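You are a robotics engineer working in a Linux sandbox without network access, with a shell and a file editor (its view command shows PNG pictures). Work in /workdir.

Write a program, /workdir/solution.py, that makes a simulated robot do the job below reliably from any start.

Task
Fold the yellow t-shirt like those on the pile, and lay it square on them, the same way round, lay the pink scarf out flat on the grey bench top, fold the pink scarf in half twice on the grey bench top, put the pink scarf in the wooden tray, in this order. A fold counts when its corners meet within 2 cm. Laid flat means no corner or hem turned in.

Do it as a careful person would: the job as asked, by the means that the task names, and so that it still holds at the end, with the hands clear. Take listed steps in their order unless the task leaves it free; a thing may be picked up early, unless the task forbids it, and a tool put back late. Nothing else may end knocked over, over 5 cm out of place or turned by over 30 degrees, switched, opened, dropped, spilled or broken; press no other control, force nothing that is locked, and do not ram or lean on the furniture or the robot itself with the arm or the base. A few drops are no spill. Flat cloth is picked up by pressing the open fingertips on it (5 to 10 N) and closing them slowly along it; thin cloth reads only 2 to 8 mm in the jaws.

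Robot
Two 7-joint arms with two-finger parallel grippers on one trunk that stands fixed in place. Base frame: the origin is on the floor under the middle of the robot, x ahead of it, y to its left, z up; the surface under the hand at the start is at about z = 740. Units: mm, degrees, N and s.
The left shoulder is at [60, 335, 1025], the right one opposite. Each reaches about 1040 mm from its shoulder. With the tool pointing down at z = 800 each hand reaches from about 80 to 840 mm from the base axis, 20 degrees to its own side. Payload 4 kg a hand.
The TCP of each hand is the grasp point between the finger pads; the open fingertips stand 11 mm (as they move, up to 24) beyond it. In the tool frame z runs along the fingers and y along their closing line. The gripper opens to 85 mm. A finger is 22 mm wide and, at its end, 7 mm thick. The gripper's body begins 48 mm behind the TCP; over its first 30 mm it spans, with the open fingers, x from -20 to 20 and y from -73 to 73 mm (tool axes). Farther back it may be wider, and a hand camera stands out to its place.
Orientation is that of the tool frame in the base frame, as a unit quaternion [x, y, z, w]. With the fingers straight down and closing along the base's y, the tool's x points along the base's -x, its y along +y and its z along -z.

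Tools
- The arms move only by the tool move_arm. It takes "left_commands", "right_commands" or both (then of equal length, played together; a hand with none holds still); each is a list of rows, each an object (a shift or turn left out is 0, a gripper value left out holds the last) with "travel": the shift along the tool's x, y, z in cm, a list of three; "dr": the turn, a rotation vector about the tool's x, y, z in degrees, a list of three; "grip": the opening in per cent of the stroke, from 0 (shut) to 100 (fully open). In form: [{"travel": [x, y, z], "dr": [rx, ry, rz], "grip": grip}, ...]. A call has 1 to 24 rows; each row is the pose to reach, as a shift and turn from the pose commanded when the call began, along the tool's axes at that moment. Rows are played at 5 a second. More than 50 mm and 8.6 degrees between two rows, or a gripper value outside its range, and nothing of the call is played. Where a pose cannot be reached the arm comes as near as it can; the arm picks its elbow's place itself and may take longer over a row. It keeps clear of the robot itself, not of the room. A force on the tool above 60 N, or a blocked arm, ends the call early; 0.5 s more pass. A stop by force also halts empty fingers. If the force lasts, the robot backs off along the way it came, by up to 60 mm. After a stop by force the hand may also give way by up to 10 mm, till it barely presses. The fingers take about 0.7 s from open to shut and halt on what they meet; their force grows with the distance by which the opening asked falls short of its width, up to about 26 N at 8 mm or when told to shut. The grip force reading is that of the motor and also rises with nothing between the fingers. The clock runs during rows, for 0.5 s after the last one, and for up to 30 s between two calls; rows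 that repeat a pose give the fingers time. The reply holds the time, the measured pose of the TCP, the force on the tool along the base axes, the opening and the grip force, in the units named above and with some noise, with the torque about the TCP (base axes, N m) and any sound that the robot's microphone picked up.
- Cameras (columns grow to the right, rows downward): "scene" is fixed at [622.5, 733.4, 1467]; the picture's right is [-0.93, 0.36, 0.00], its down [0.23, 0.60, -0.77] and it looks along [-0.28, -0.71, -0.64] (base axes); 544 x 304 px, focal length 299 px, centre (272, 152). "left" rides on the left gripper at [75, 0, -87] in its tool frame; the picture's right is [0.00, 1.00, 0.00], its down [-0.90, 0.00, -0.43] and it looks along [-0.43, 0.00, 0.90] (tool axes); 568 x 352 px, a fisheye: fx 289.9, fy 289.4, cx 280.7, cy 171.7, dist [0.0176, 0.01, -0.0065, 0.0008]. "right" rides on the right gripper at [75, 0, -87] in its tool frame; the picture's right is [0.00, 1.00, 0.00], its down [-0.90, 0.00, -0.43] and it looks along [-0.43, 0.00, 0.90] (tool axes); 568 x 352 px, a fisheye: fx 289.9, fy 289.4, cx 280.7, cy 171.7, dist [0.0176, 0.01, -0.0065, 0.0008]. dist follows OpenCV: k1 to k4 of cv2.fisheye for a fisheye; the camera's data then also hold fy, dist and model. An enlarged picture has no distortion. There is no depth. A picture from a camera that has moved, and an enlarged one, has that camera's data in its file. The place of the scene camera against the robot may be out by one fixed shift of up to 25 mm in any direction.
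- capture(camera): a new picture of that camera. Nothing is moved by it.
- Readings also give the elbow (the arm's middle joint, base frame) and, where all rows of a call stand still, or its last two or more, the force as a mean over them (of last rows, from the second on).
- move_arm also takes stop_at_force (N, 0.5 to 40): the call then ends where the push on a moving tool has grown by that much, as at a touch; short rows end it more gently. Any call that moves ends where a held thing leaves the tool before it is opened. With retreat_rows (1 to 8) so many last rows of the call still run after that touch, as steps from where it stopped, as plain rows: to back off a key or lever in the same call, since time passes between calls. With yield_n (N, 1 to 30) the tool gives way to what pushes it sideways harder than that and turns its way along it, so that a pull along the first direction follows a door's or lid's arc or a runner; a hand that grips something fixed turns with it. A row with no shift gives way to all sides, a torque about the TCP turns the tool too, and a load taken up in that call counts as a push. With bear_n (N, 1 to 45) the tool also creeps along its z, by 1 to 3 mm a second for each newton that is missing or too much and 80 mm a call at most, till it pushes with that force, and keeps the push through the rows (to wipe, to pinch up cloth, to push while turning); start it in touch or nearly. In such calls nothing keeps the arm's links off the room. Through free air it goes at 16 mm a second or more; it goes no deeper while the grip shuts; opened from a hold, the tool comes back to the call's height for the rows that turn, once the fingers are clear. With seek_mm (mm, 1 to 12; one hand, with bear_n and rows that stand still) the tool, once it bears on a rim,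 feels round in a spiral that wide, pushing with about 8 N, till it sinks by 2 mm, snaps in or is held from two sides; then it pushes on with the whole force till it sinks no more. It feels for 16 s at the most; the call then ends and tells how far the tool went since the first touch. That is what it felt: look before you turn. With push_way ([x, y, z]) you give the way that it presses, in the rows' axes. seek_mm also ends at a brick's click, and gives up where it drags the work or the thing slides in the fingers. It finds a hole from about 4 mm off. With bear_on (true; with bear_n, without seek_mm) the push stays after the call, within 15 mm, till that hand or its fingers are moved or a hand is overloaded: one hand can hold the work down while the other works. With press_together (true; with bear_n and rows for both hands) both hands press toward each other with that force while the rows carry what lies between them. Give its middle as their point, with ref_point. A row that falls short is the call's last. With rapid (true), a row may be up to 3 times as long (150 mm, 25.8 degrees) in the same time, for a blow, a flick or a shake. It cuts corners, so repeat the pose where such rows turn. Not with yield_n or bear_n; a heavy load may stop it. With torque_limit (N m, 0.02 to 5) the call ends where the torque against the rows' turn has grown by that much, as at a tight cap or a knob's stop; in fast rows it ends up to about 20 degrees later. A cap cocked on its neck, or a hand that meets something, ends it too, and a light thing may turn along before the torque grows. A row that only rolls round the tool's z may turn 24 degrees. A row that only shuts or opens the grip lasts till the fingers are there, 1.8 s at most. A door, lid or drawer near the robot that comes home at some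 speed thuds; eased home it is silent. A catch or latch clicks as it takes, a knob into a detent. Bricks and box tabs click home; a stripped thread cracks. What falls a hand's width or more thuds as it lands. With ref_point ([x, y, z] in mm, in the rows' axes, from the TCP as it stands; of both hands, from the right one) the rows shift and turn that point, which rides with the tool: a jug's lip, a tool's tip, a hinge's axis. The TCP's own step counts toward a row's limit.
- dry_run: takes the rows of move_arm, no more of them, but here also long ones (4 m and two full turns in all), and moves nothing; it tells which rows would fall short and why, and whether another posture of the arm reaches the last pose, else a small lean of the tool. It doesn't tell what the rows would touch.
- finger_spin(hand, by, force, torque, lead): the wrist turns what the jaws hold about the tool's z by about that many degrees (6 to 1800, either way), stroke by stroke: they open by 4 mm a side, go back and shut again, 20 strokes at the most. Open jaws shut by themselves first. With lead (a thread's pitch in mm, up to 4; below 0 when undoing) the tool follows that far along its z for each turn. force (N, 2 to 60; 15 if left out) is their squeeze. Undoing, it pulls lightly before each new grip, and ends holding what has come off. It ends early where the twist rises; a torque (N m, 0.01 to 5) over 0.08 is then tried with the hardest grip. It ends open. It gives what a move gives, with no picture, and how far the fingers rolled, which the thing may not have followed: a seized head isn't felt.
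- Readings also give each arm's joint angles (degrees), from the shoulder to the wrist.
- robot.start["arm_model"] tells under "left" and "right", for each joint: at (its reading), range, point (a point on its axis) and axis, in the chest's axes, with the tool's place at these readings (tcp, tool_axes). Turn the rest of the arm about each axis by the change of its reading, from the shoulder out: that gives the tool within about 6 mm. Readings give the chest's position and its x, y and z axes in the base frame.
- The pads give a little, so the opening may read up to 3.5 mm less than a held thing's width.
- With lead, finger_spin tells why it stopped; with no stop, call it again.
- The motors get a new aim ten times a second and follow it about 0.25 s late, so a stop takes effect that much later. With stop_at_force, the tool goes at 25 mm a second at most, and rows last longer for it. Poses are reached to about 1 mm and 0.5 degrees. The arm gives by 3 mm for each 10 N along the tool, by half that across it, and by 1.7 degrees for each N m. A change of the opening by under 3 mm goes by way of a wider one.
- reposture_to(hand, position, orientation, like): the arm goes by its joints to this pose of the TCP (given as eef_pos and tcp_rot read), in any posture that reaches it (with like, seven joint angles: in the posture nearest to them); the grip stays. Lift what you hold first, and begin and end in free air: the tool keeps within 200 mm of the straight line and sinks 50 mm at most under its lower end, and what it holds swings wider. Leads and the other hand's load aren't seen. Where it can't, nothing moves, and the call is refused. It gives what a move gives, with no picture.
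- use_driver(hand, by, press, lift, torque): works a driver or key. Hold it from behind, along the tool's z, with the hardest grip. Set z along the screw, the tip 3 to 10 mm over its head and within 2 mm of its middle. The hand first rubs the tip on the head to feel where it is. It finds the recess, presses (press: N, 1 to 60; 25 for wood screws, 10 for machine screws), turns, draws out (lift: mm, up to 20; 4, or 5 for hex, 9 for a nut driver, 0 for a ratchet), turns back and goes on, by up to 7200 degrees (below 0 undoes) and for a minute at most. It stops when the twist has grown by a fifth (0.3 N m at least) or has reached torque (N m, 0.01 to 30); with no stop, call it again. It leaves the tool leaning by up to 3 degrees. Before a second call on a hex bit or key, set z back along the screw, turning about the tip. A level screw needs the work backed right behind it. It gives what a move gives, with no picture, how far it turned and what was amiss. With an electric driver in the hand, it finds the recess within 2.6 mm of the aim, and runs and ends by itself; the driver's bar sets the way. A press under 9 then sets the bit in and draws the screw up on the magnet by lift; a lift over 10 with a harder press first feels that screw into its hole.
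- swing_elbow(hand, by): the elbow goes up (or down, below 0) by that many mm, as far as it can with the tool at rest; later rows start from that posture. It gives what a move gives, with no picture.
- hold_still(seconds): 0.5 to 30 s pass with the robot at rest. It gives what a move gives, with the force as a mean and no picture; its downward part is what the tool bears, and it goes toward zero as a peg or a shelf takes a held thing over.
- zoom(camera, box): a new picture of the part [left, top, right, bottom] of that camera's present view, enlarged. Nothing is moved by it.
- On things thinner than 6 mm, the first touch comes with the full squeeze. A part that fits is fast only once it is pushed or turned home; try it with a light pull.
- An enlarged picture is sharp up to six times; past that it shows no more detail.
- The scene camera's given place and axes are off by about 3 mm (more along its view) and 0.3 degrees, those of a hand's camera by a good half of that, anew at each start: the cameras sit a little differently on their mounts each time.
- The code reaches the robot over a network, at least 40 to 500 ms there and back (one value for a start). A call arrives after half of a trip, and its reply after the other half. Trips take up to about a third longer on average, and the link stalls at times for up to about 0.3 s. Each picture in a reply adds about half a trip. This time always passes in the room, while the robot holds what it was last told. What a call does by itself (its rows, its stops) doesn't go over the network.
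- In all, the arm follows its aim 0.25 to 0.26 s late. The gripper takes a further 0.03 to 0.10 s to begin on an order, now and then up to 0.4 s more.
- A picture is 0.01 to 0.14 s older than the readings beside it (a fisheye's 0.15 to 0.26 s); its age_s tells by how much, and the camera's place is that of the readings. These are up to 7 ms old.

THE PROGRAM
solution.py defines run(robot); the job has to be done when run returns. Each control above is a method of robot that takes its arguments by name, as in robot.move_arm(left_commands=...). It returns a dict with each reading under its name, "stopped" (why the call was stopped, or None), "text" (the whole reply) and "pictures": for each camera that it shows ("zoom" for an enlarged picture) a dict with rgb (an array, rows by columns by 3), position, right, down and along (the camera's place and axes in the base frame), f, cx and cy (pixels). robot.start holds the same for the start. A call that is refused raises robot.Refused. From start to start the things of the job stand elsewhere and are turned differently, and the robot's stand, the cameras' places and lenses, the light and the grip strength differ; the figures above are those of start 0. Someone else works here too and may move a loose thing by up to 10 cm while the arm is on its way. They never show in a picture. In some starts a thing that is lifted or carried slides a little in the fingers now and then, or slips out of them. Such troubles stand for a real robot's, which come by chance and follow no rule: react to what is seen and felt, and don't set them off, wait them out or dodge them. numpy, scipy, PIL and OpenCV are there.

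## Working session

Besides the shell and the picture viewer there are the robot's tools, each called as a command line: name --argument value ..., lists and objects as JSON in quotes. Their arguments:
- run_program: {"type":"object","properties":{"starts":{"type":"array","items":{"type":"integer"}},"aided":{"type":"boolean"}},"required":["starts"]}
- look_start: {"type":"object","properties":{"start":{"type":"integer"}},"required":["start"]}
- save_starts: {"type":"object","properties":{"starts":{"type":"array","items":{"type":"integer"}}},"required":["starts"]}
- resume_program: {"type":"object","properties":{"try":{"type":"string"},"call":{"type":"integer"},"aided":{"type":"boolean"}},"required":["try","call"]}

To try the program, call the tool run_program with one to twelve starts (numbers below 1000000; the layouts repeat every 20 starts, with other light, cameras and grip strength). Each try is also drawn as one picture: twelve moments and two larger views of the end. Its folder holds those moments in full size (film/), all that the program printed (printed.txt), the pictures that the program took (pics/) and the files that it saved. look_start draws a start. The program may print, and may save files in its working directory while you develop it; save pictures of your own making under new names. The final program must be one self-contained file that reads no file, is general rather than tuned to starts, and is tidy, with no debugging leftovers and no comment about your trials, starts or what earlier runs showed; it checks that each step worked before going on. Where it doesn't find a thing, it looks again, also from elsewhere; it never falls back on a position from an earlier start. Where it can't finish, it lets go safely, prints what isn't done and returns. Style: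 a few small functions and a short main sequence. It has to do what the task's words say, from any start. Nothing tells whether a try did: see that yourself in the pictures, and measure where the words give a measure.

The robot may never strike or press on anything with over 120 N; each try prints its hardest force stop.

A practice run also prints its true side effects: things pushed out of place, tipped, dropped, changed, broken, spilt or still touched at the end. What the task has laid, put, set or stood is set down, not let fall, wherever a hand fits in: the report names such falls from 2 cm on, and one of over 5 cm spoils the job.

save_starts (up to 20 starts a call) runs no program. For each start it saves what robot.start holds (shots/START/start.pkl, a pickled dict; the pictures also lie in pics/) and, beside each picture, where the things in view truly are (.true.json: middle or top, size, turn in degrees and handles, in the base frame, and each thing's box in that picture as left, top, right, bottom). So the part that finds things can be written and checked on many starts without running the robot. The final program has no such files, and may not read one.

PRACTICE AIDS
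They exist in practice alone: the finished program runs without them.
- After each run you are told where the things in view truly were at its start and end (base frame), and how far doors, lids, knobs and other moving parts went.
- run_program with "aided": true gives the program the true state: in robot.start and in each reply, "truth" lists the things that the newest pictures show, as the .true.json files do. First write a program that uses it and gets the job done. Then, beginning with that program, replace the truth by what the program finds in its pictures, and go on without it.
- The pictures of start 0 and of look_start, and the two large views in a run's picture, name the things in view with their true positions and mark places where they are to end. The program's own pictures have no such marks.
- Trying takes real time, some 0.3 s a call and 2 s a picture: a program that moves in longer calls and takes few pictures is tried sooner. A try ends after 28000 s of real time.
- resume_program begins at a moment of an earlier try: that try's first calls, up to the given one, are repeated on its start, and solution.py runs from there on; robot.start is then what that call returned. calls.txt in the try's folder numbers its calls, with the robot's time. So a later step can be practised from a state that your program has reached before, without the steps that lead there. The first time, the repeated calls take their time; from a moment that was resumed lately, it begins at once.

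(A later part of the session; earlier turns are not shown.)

View /workdir/v/starts0.png

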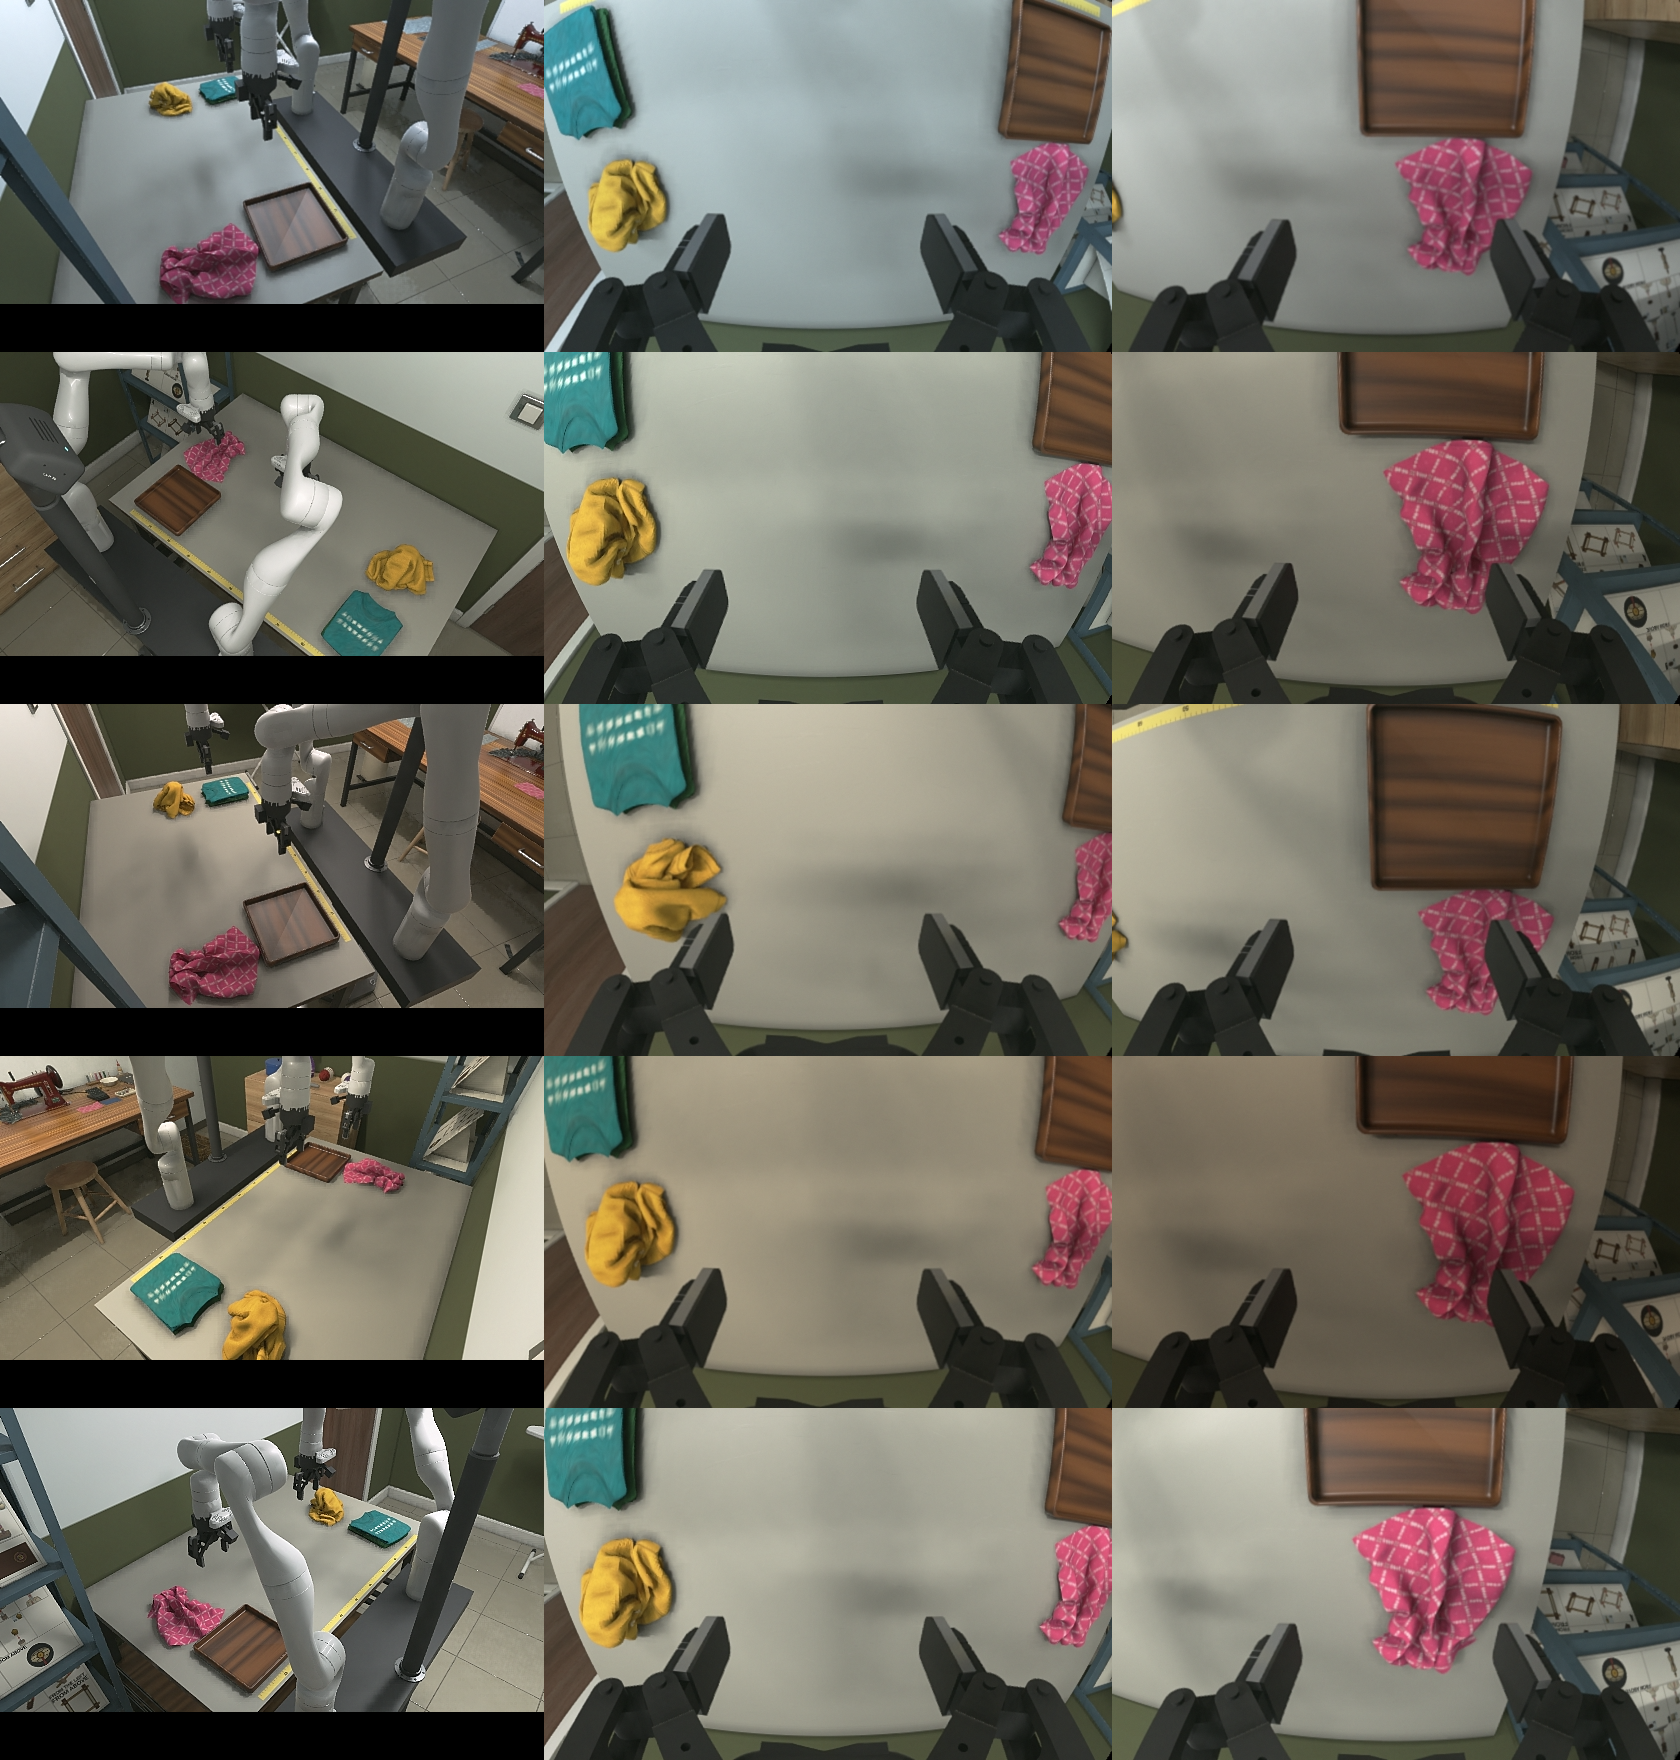

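View /workdir/v/starts1.png

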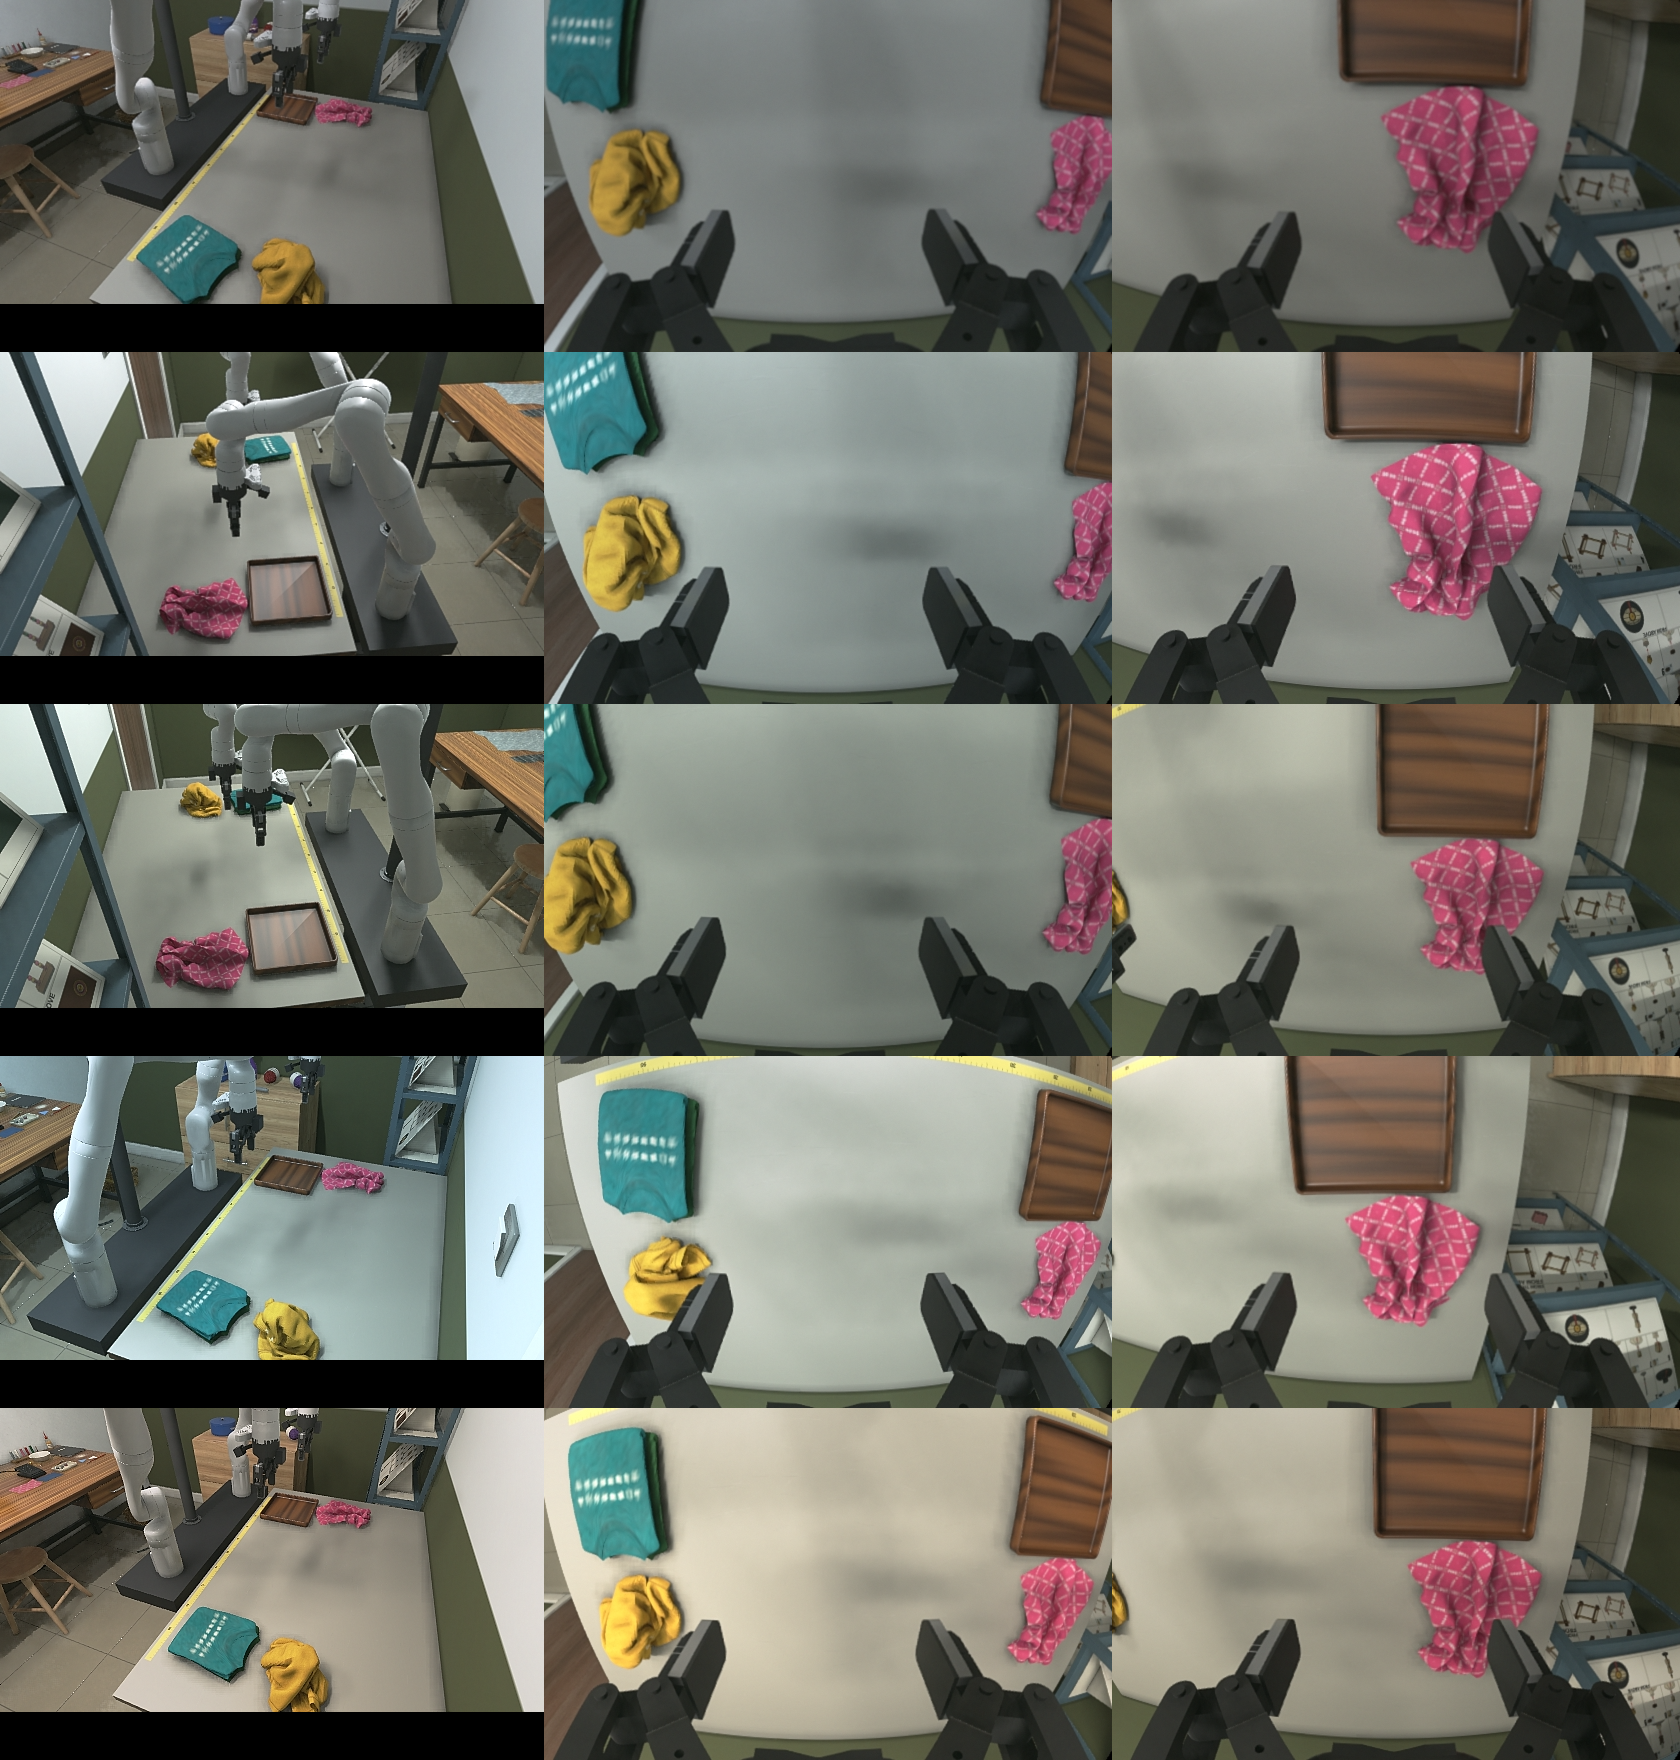

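View /workdir/v/starts2.png

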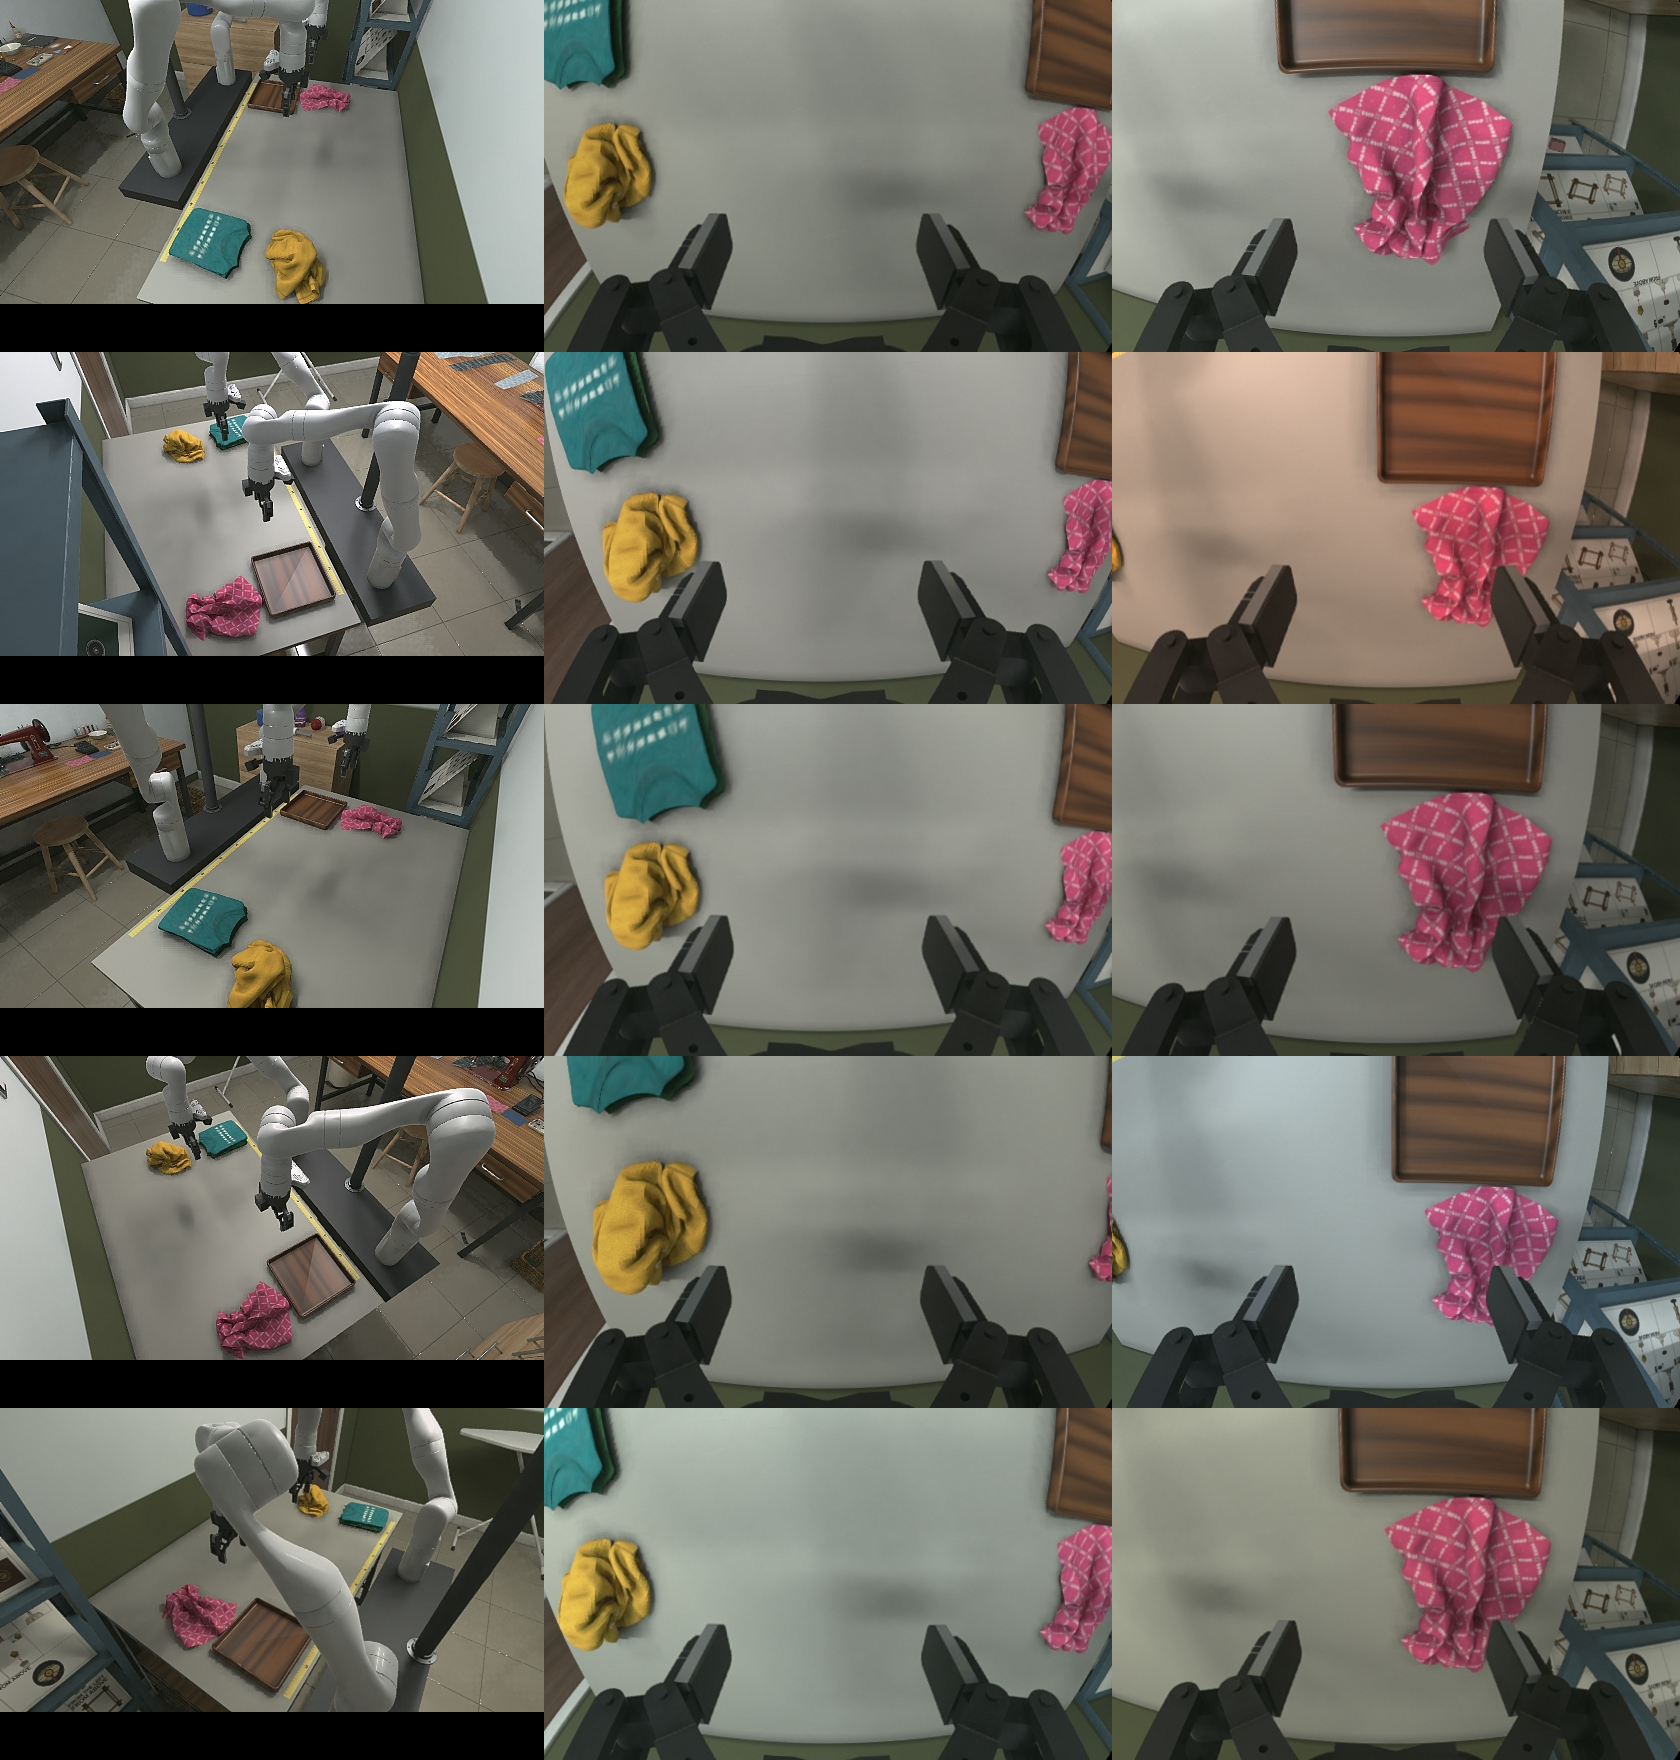

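View /workdir/v/starts3.png

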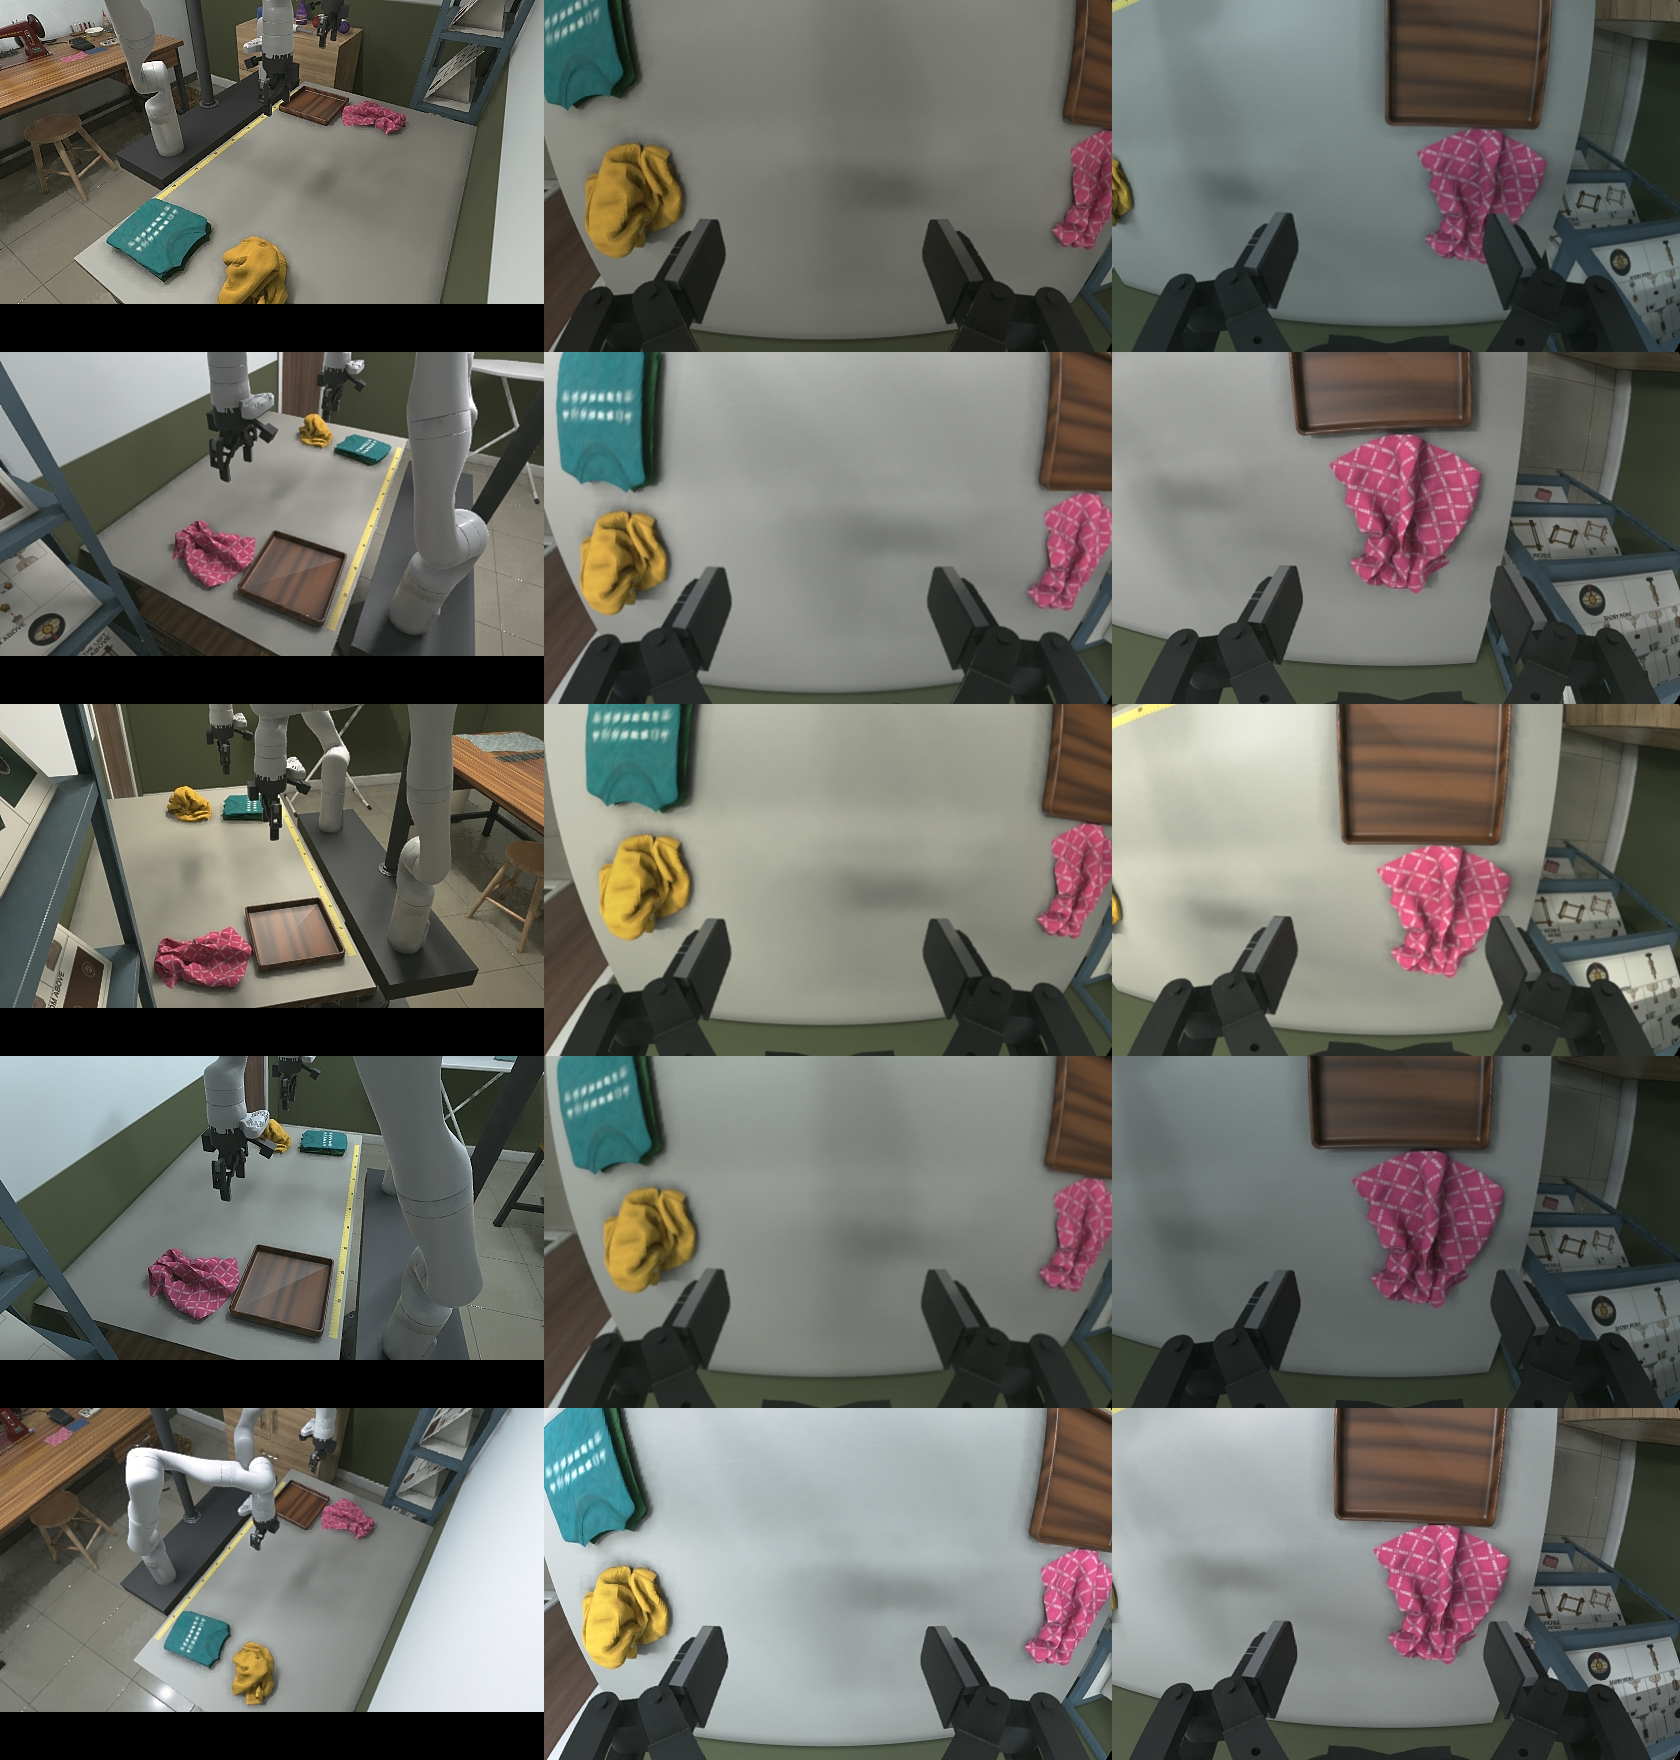

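```bash
cd /workdir; mkdir -p src
cat > src/base.py <<'E'
import time
import cv2
import numpy as np
from scipy.spatial.transform import Rotation as Rot

HANDS = ("left", "right")
DOWN = Rot.from_quat([0, 1, 0, 0])


def vec(*a):
    return np.hstack(a).astype(float)


def unit(v):
    v = np.asarray(v, float)
    return v / (np.linalg.norm(v) + 1e-9)


def aim(yaw=0.0, lean=0.0, toward=0.0):
    """Fingers down, turned by yaw, then leaning so that the tips point toward that bearing."""
    t = np.radians(toward)
    return Rot.from_rotvec(np.radians(lean) * vec(np.sin(t), -np.cos(t), 0)) * Rot.from_euler("z", yaw, degrees=True) * DOWN


class Arms:
    def __init__(self, robot):
        self.robot = robot
        self.last = dict(robot.start)

    def note(self, reply):
        self.last.update(reply)
        return reply

    def pos(self, hand):
        return np.array(self.last[hand + "_eef_pos"], float)

    def rot(self, hand):
        return Rot.from_quat(self.last[hand + "_tcp_rot"])

    def width(self, hand):
        return self.last[hand + "_width"]

    def rows(self, hand, poses):
        p0, inv = self.pos(hand), self.rot(hand).inv()
        out = []
        for p, r, g in poses:
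            row = {"travel": (inv.apply(p - p0) / 10).tolist(), "dr": (inv * r).as_rotvec(degrees=True).tolist()}
            if g is not None:
                row["grip"] = float(np.clip(g / 0.85, 0, 100))
            out.append(row)
        return out

    def move(self, step=45.0, turn=8.0, opts=None, **ways):
        """ways: hand -> list of (position, rotation, opening); None keeps the last."""
        ways = {h: (w if isinstance(w, list) else [w]) for h, w in ways.items()}
        now = {h: (self.pos(h), self.rot(h)) for h in ways}
        poses = {h: [] for h in ways}
        for i in range(max(map(len, ways.values()))):
            legs, n = {}, 1
            for h, w in ways.items():
                p, r, g = (tuple(w[i]) + (None, None))[:3] if i < len(w) else (None, None, None)
                p0, r0 = now[h]
                p = p0 if p is None else np.asarray(p, float)
                r = r0 if r is None else r
                d = (r0.inv() * r).as_rotvec()
                n = max(n, int(np.ceil(np.linalg.norm(p - p0) / step)), int(np.ceil(np.degrees(np.linalg.norm(d)) / turn)))
                legs[h], now[h] = (p0, p, r0, d, g), (p, r)
            for h, (p0, p, r0, d, g) in legs.items():
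                poses[h] += [(p0 + (p - p0) * k / n, r0 * Rot.from_rotvec(d * k / n), g) for k in range(1, n + 1)]
        total = len(next(iter(poses.values())))
        for i in range(0, total, 24):
            reply = self.note(self.robot.move_arm(**{h + "_commands": self.rows(h, q[i:i + 24]) for h, q in poses.items()}, **(opts or {})))
            if reply["stopped"]:
                break
        return reply


def project(cam, pts):
    d = np.asarray(pts, float) - cam["position"]
    x, y, z = d @ cam["right"], d @ cam["down"], d @ cam["along"]
    if cam.get("model") == "fisheye":
        r = np.hypot(x, y) + 1e-9
        t = np.arctan2(r, z)
        k = cam["dist"]
        s = t * (1 + k[0] * t**2 + k[1] * t**4 + k[2] * t**6 + k[3] * t**8) / r
    else:
        s = 1 / np.maximum(z, 1e-3)
    return np.stack([cam["cx"] + cam["f"] * x * s, cam["cy"] + cam.get("fy", cam["f"]) * y * s], -1)


def rays(cam, px):
    px = np.asarray(px, float)
    x, y = (px[..., 0] - cam["cx"]) / cam["f"], (px[..., 1] - cam["cy"]) / cam.get("fy", cam["f"])
    z = np.ones_like(x)
    if cam.get("model") == "fisheye":
        r = np.hypot(x, y) + 1e-9
        t, k = r.copy(), cam["dist"]
        for _ in range(6):
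            t = r / (1 + k[0] * t**2 + k[1] * t**4 + k[2] * t**6 + k[3] * t**8)
        x, y, z = x * np.sin(t) / r, y * np.sin(t) / r, np.cos(t)
    d = x[..., None] * cam["right"] + y[..., None] * cam["down"] + z[..., None] * cam["along"]
    return d / np.linalg.norm(d, axis=-1, keepdims=True)
E
cat > src/e1.py <<'E'
import pickle, os
def run(robot):
    A = Arms(robot)
    print(os.getcwd(), os.listdir('.'))
    t0=time.time()
    def log(n, r=None):
        L=A.last
        print(n, 'real %.1f'%(time.time()-t0), 'clock', L['clock'], L['right_eef_pos'], L['right_force'], L['right_width'], L['right_grip_force'], L['stopped'], list(L.get('pictures',{})))
        if r is not None: print(r['text'])
    def cap(n, c, box=None):
        r = A.note(robot.capture(camera=c) if box is None else robot.zoom(camera=c, box=box))
        pickle.dump(r, open(n+'.pkl','wb')); log(n)
        print([t for t in r.get('truth',[]) if 'yellow' in t['name']])
        return r
    r=A.move(right=((380,-560,960),aim())); log('over pile', r)
    r=cap('pile','right'); print(r['text'])
    r=cap('pilez','right',[130,0,430,230]); print(r['text'], {k:(v if k!='rgb' else v.shape) for k,v in r['pictures']['zoom'].items()})
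    r=A.move(right=((620,-576,980),aim())); log('over shirt')
    cap('shirt','right')
    cap('shirtz','right',[130,0,430,230])
    r=A.move(right=((620,-576,800),aim())); log('down')
    r=A.move(right=((620,-576,750),aim()),step=10,opts=dict(stop_at_force=6)); log('touch',r)
    r=A.move(right=[(None,None,g) for g in (70,55,40,25,10,0,0)]); log('close',r)
    r=A.move(right=((620,-576,1000),aim())); log('up',r)
    r=A.move(right=((560,-200,1200),aim())); log('up',r)
    cap('hang','scene')
    cap('hangr','right')
    r=A.move(left=((500,200,1000),aim(0,70,-90))); log('left',r)
    cap('hangl','left')
E
cat src/base.py src/e1.py > solution.py
```

```text
(no output)
```

run_program --starts '[0]' --aided true

```text
start 0: the program ran to its end; ended at 25 s after 15 calls; force stops 0; side effects: child top is still touched; picture: runs/002_start0/film.png
truly, at the start (base frame, mm): yellow t-shirt middle [621.0, -576.0, 774.0], its own corners (two of the hem, then the upper outer ends) [[559.0, -574.0, 742.0], [615.0, -575.0, 741.0], [656.0, -672.0, 741.0], [567.0, -494.0, 741.0]], the middle of its top edge [706.0, -592.0, 745.0], 20% lying open; pink scarf middle [643.0, 284.0, 757.0], its own corners [[676.0, 250.0, 741.0], [706.0, 363.0, 741.0], [545.0, 371.0, 741.0], [535.0, 169.0, 741.0]], 37% lying open; grey bench top top [598.0, -160.0, 740.0], turned 90.0 degrees; wooden tray top [363.0, 240.0, 746.0], turned -90.0 degrees; wooden tray middle [363.0, 240.0, 754.0], turned -90.0 degrees
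truly, at the end (base frame, mm): yellow t-shirt middle [562.0, -200.0, 1173.0], its own corners (two of the hem, then the upper outer ends) [[495.0, -197.0, 1154.0], [552.0, -201.0, 1176.0], [615.0, -239.0, 1106.0], [535.0, -172.0, 1025.0]], the middle of its top edge [662.0, -198.0, 1165.0], 11% lying open; pink scarf middle [643.0, 284.0, 757.0], its own corners [[676.0, 250.0, 741.0], [706.0, 363.0, 741.0], [545.0, 371.0, 741.0], [535.0, 169.0, 741.0]], 37% lying open; grey bench top top [598.0, -160.0, 740.0], turned 90.0 degrees; wooden tray top [363.0, 240.0, 746.0], turned -90.0 degrees; wooden tray middle [363.0, 240.0, 754.0], turned -90.0 degrees
force: 22.3
right_joint angles: [2.4, 37.3, -43.8, 30.4, 28.1, 117.5, 154.2]
right_elbow: [310.9, -326.0, 1362.4]
right joints allow a turn about the tool's z of: [340.0, -20.0]
chest position: [0.1, 0.1, 1024.9]
chest axes: [[1.0, 0.0, -0.0001], [0.0, 1.0, 0.0], [0.0001, 0.0, 1.0]]
hang real 123.0 clock 21.1 [559.4, -199.5, 1201.7] [-0.5, 0.2, -0.2] 19.9 22.3 None ['scene']
[{'name': 'yellow t-shirt', 'centre': [562.0, -199.0, 1173.0], 'corners': [[460.0, -206.0, 1155.0], [657.0, -237.0, 1165.0], [666.0, -196.0, 1167.0], [463.0, -168.0, 1084.0]], 'top_z': 1249.0, 'own_corners': [[495.0, -196.0, 1155.0], [552.0, -201.0, 1176.0], [615.0, -240.0, 1107.0], [535.0, -167.0, 1026.0]], 'lies_open': 0.12, 'neck': [662.0, -199.0, 1165.0]}]
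hangr real 128.8 clock 21.1 [559.4, -199.5, 1201.7] [-0.5, 0.2, -0.2] 19.9 22.3 None ['right']
[{'name': 'yellow t-shirt', 'centre': [562.0, -200.0, 1173.0], 'corners': [[460.0, -206.0, 1154.0], [657.0, -237.0, 1165.0], [666.0, -196.0, 1167.0], [463.0, -169.0, 1084.0]], 'top_z': 1249.0, 'own_corners': [[495.0, -197.0, 1155.0], [552.0, -201.0, 1176.0], [615.0, -239.0, 1106.0], [535.0, -172.0, 1026.0]], 'lies_open': 0.12, 'neck': [662.0, -198.0, 1165.0]}]
left real 154.0 clock 24.8 [558.9, -199.5, 1201.0] [-0.2, -0.2, -1.0] 19.9 21.9 None []
clock: 24.8
left_eef_pos: [500.5, 200.5, 999.8]
left_tcp_rot: [0.001, 0.82, -0.573, 0.001]
left_force: [0.3, 0.5, -0.3]
left_wrist_torque: [0.02, -0.02, 0.03]
left_width: 85.0
left_grip_force: 0.0
left_joint angles: [-59.6, 74.1, -83.7, 99.2, 4.1, 51.8, 175.2]
left_elbow: [255.5, 682.7, 1144.9]
right_eef_pos: [558.9, -199.5, 1201.0]
right_tcp_rot: [-0.001, 1.0, 0.002, 0.001]
right_force: [-0.2, -0.2, -1.0]
right_wrist_torque: [-0.04, 0.0, -0.01]
right_width: 19.9
right_grip_force: 21.9
right_joint angles: [2.3, 37.2, -44.0, 30.7, 28.1, 117.3, 154.2]
right_elbow: [311.0, -326.9, 1362.5]
left joints allow a turn about the tool's z of: [50.0, -360.0]
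chest position: [0.0, 0.1, 1024.9]
chest axes: [[1.0, 0.0, 0.0], [0.0, 1.0, 0.0], [0.0, 0.0, 1.0]]
hangl real 157.8 clock 24.8 [558.9, -199.5, 1201.0] [-0.2, -0.2, -1.0] 19.9 21.9 None ['left']
[{'name': 'yellow t-shirt', 'centre': [562.0, -200.0, 1173.0], 'corners': [[460.0, -206.0, 1154.0], [657.0, -237.0, 1165.0], [666.0, -196.0, 1167.0], [463.0, -169.0, 1084.0]], 'top_z': 1249.0, 'own_corners': [[495.0, -197.0, 1154.0], [552.0, -201.0, 1176.0], [615.0, -239.0, 1106.0], [535.0, -171.0, 1026.0]], 'lies_open': 0.11, 'neck': [662.0, -198.0, 1165.0]}]
```

```bash
cd /workdir; ls
```

```text
pics
runs
shots
solution.py
src
start0
v
```

```bash
cd /workdir; ls -R runs/002_start0 | head -60; cat runs/002_start0/calls.txt; grep -v -e chest -e elbow -e '^left_' -e torque -e '^\[' runs/002_start0/printed.txt | cut -c1-400 | head -70
```

```text
runs/002_start0:
calls.txt
film
film.png
hang.pkl
hangl.pkl
hangr.pkl
pics
pile.pkl
pilez.pkl
printed.txt
shirt.pkl
shirtz.pkl
solution.py

runs/002_start0/film:
00_0s.png
01_0s.png
02_6s.png
03_6s.png
04_12s.png
05_12s.png
06_18s.png
07_18s.png
08_21s.png
09_21s.png
10_25s.png
11_25s.png

runs/002_start0/pics:
000_left.json
000_left.png
000_right.json
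000_right.png
000_scene.json
000_scene.png
002_right.json
002_right.png
003_zoom.json
003_zoom.png
006_right.json
006_right.png
007_zoom.json
007_zoom.png
015_scene.json
015_scene.png
016_right.json
016_right.png
018_left.json
018_left.png
1 3.0 s move_arm
2 3.3 s capture
3 3.7 s zoom
4 6.2 s move_arm
5 6.5 s capture
6 6.9 s zoom
7 8.6 s move_arm
8 11.6 s move_arm
9 15.7 s move_arm
10 17.8 s move_arm
11 21.1 s move_arm
12 21.4 s capture
13 21.8 s capture
14 24.8 s move_arm
15 25.1 s capture
/workdir/runs/002_start0 ['.link', 'solution.py', 'printed.txt', 'pics']
over pile real 2.5 clock 3.0 [379.6, -559.6, 959.8] [-0.5, 0.1, 0.0] 85.2 0.1 None []
clock: 3.0
right_eef_pos: [379.6, -559.6, 959.8]
right_tcp_rot: [0.0, 1.0, 0.001, 0.001]
right_force: [-0.5, 0.1, 0.0]
right_width: 85.2
right_grip_force: 0.1
right_joint angles: [-83.7, 39.0, -78.0, 101.8, 39.9, 73.2, 175.4]
right joints allow a turn about the tool's z of: [360.0, -30.0]
pile real 4.0 clock 3.0 [379.6, -559.6, 959.8] [-0.5, 0.1, 0.0] 85.2 0.1 None ['right']
taken
pilez real 5.2 clock 3.0 [379.6, -559.6, 959.8] [-0.5, 0.1, 0.0] 85.2 0.1 None ['zoom']
1.52 times; it has an f, cx and cy of its own {'position': array([ 304.2, -559.7, 1047.4]), 'right': array([-1.2e-03,  1.0e+00, -3.0e-04]), 'down': array([0.9032, 0.0012, 0.4292]), 'along': array([ 4.292e-01,  2.000e-04, -9.032e-01]), 'f': 439.3, 'cx': 285.4, 'cy': 397.8, 'age_s': 0.196, 'rgb': (568, 568, 3)}
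over shirt real 7.1 clock 6.2 [621.1, -576.2, 978.4] [-0.4, -0.3, -0.7] 85.2 0.1 None []
shirt real 9.1 clock 6.2 [621.1, -576.2, 978.4] [-0.4, -0.3, -0.7] 85.2 0.1 None ['right']
shirtz real 10.4 clock 6.2 [621.1, -576.2, 978.4] [-0.4, -0.3, -0.7] 85.2 0.1 None ['zoom']
down real 14.3 clock 8.6 [618.9, -576.4, 801.0] [-0.3, -0.3, 1.0] 85.2 0.5 None []
touch real 33.1 clock 11.6 [620.1, -577.0, 759.4] [0.3, 1.0, 3.6] 85.5 1.1 stopped in row 6 (right hand): the force on the tool changed by as much as was asked; the commanded pose now lies on the row's line, as far along as the tool got []
clock: 11.6
right_eef_pos: [620.1, -577.0, 759.4]
right_tcp_rot: [0.0, 1.0, -0.003, 0.0]
right_force: [0.3, 1.0, 3.6]
right_width: 85.5
right_grip_force: 1.1
right_joint angles: [-49.8, 79.1, -75.4, 66.3, 74.4, 81.4, 166.1]
right joints allow a turn about the tool's z of: [360.0, -10.0]
stopped in row 6 (right hand): the force on the tool changed by as much as was asked; the commanded pose now lies on the row's line, as far along as the tool got
close real 66.3 clock 15.7 [622.1, -580.1, 770.4] [-0.5, -2.8, 17.1] 20.7 25.0 None []
clock: 15.7
right_eef_pos: [622.1, -580.1, 770.4]
right_tcp_rot: [0.002, 1.0, -0.011, 0.005]
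right_force: [-0.5, -2.8, 17.1]
right_mean force: [-0.4, -2.38, 13.16]
right_width: 20.7
right_grip_force: 25.0
right_joint angles: [-49.8, 77.9, -75.2, 66.4, 74.3, 81.5, 165.8]
right joints allow a turn about the tool's z of: [360.0, -10.0]
up real 86.8 clock 17.8 [620.4, -577.4, 988.1] [1.5, -0.5, -1.3] 19.9 22.2 None []
clock: 17.8
right_eef_pos: [620.4, -577.4, 988.1]
right_tcp_rot: [-0.002, 1.0, 0.008, -0.006]
right_force: [1.5, -0.5, -1.3]
right_width: 19.9
right_grip_force: 22.2
right_joint angles: [-44.1, 67.6, -94.6, 45.5, 75.5, 109.3, 175.2]
right joints allow a turn about the tool's z of: [360.0, 0.0]
up real 119.4 clock 21.1 [559.4, -199.5, 1201.7] [-0.5, 0.2, -0.2] 19.9 22.3 None []
clock: 21.1
right_eef_pos: [559.4, -199.5, 1201.7]
right_tcp_rot: [0.0, 1.0, 0.002, 0.002]
right_force: [-0.5, 0.2, -0.2]
right_width: 19.9
right_grip_force: 22.3
right_joint angles: [2.4, 37.3, -43.8, 30.4, 28.1, 117.5, 154.2]
right joints allow a turn about the tool's z of: [340.0, -20.0]
hang real 123.0 clock 21.1 [559.4, -199.5, 1201.7] [-0.5, 0.2, -0.2] 19.9 22.3 None ['scene']
hangr real 128.8 clock 21.1 [559.4, -199.5, 1201.7] [-0.5, 0.2, -0.2] 19.9 22.3 None ['right']
left real 154.0 clock 24.8 [558.9, -199.5, 1201.0] [-0.2, -0.2, -1.0] 19.9 21.9 None []
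clock: 24.8
right_eef_pos: [558.9, -199.5, 1201.0]
right_tcp_rot: [-0.001, 1.0, 0.002, 0.001]
right_force: [-0.2, -0.2, -1.0]
right_width: 19.9
right_grip_force: 21.9
right_joint angles: [2.3, 37.2, -44.0, 30.7, 28.1, 117.3, 154.2]
left joints allow a turn about the tool's z of: [50.0, -360.0]
hangl real 157.8 clock 24.8 [558.9, -199.5, 1201.0] [-0.2, -0.2, -1.0] 19.9 21.9 None ['left']
```

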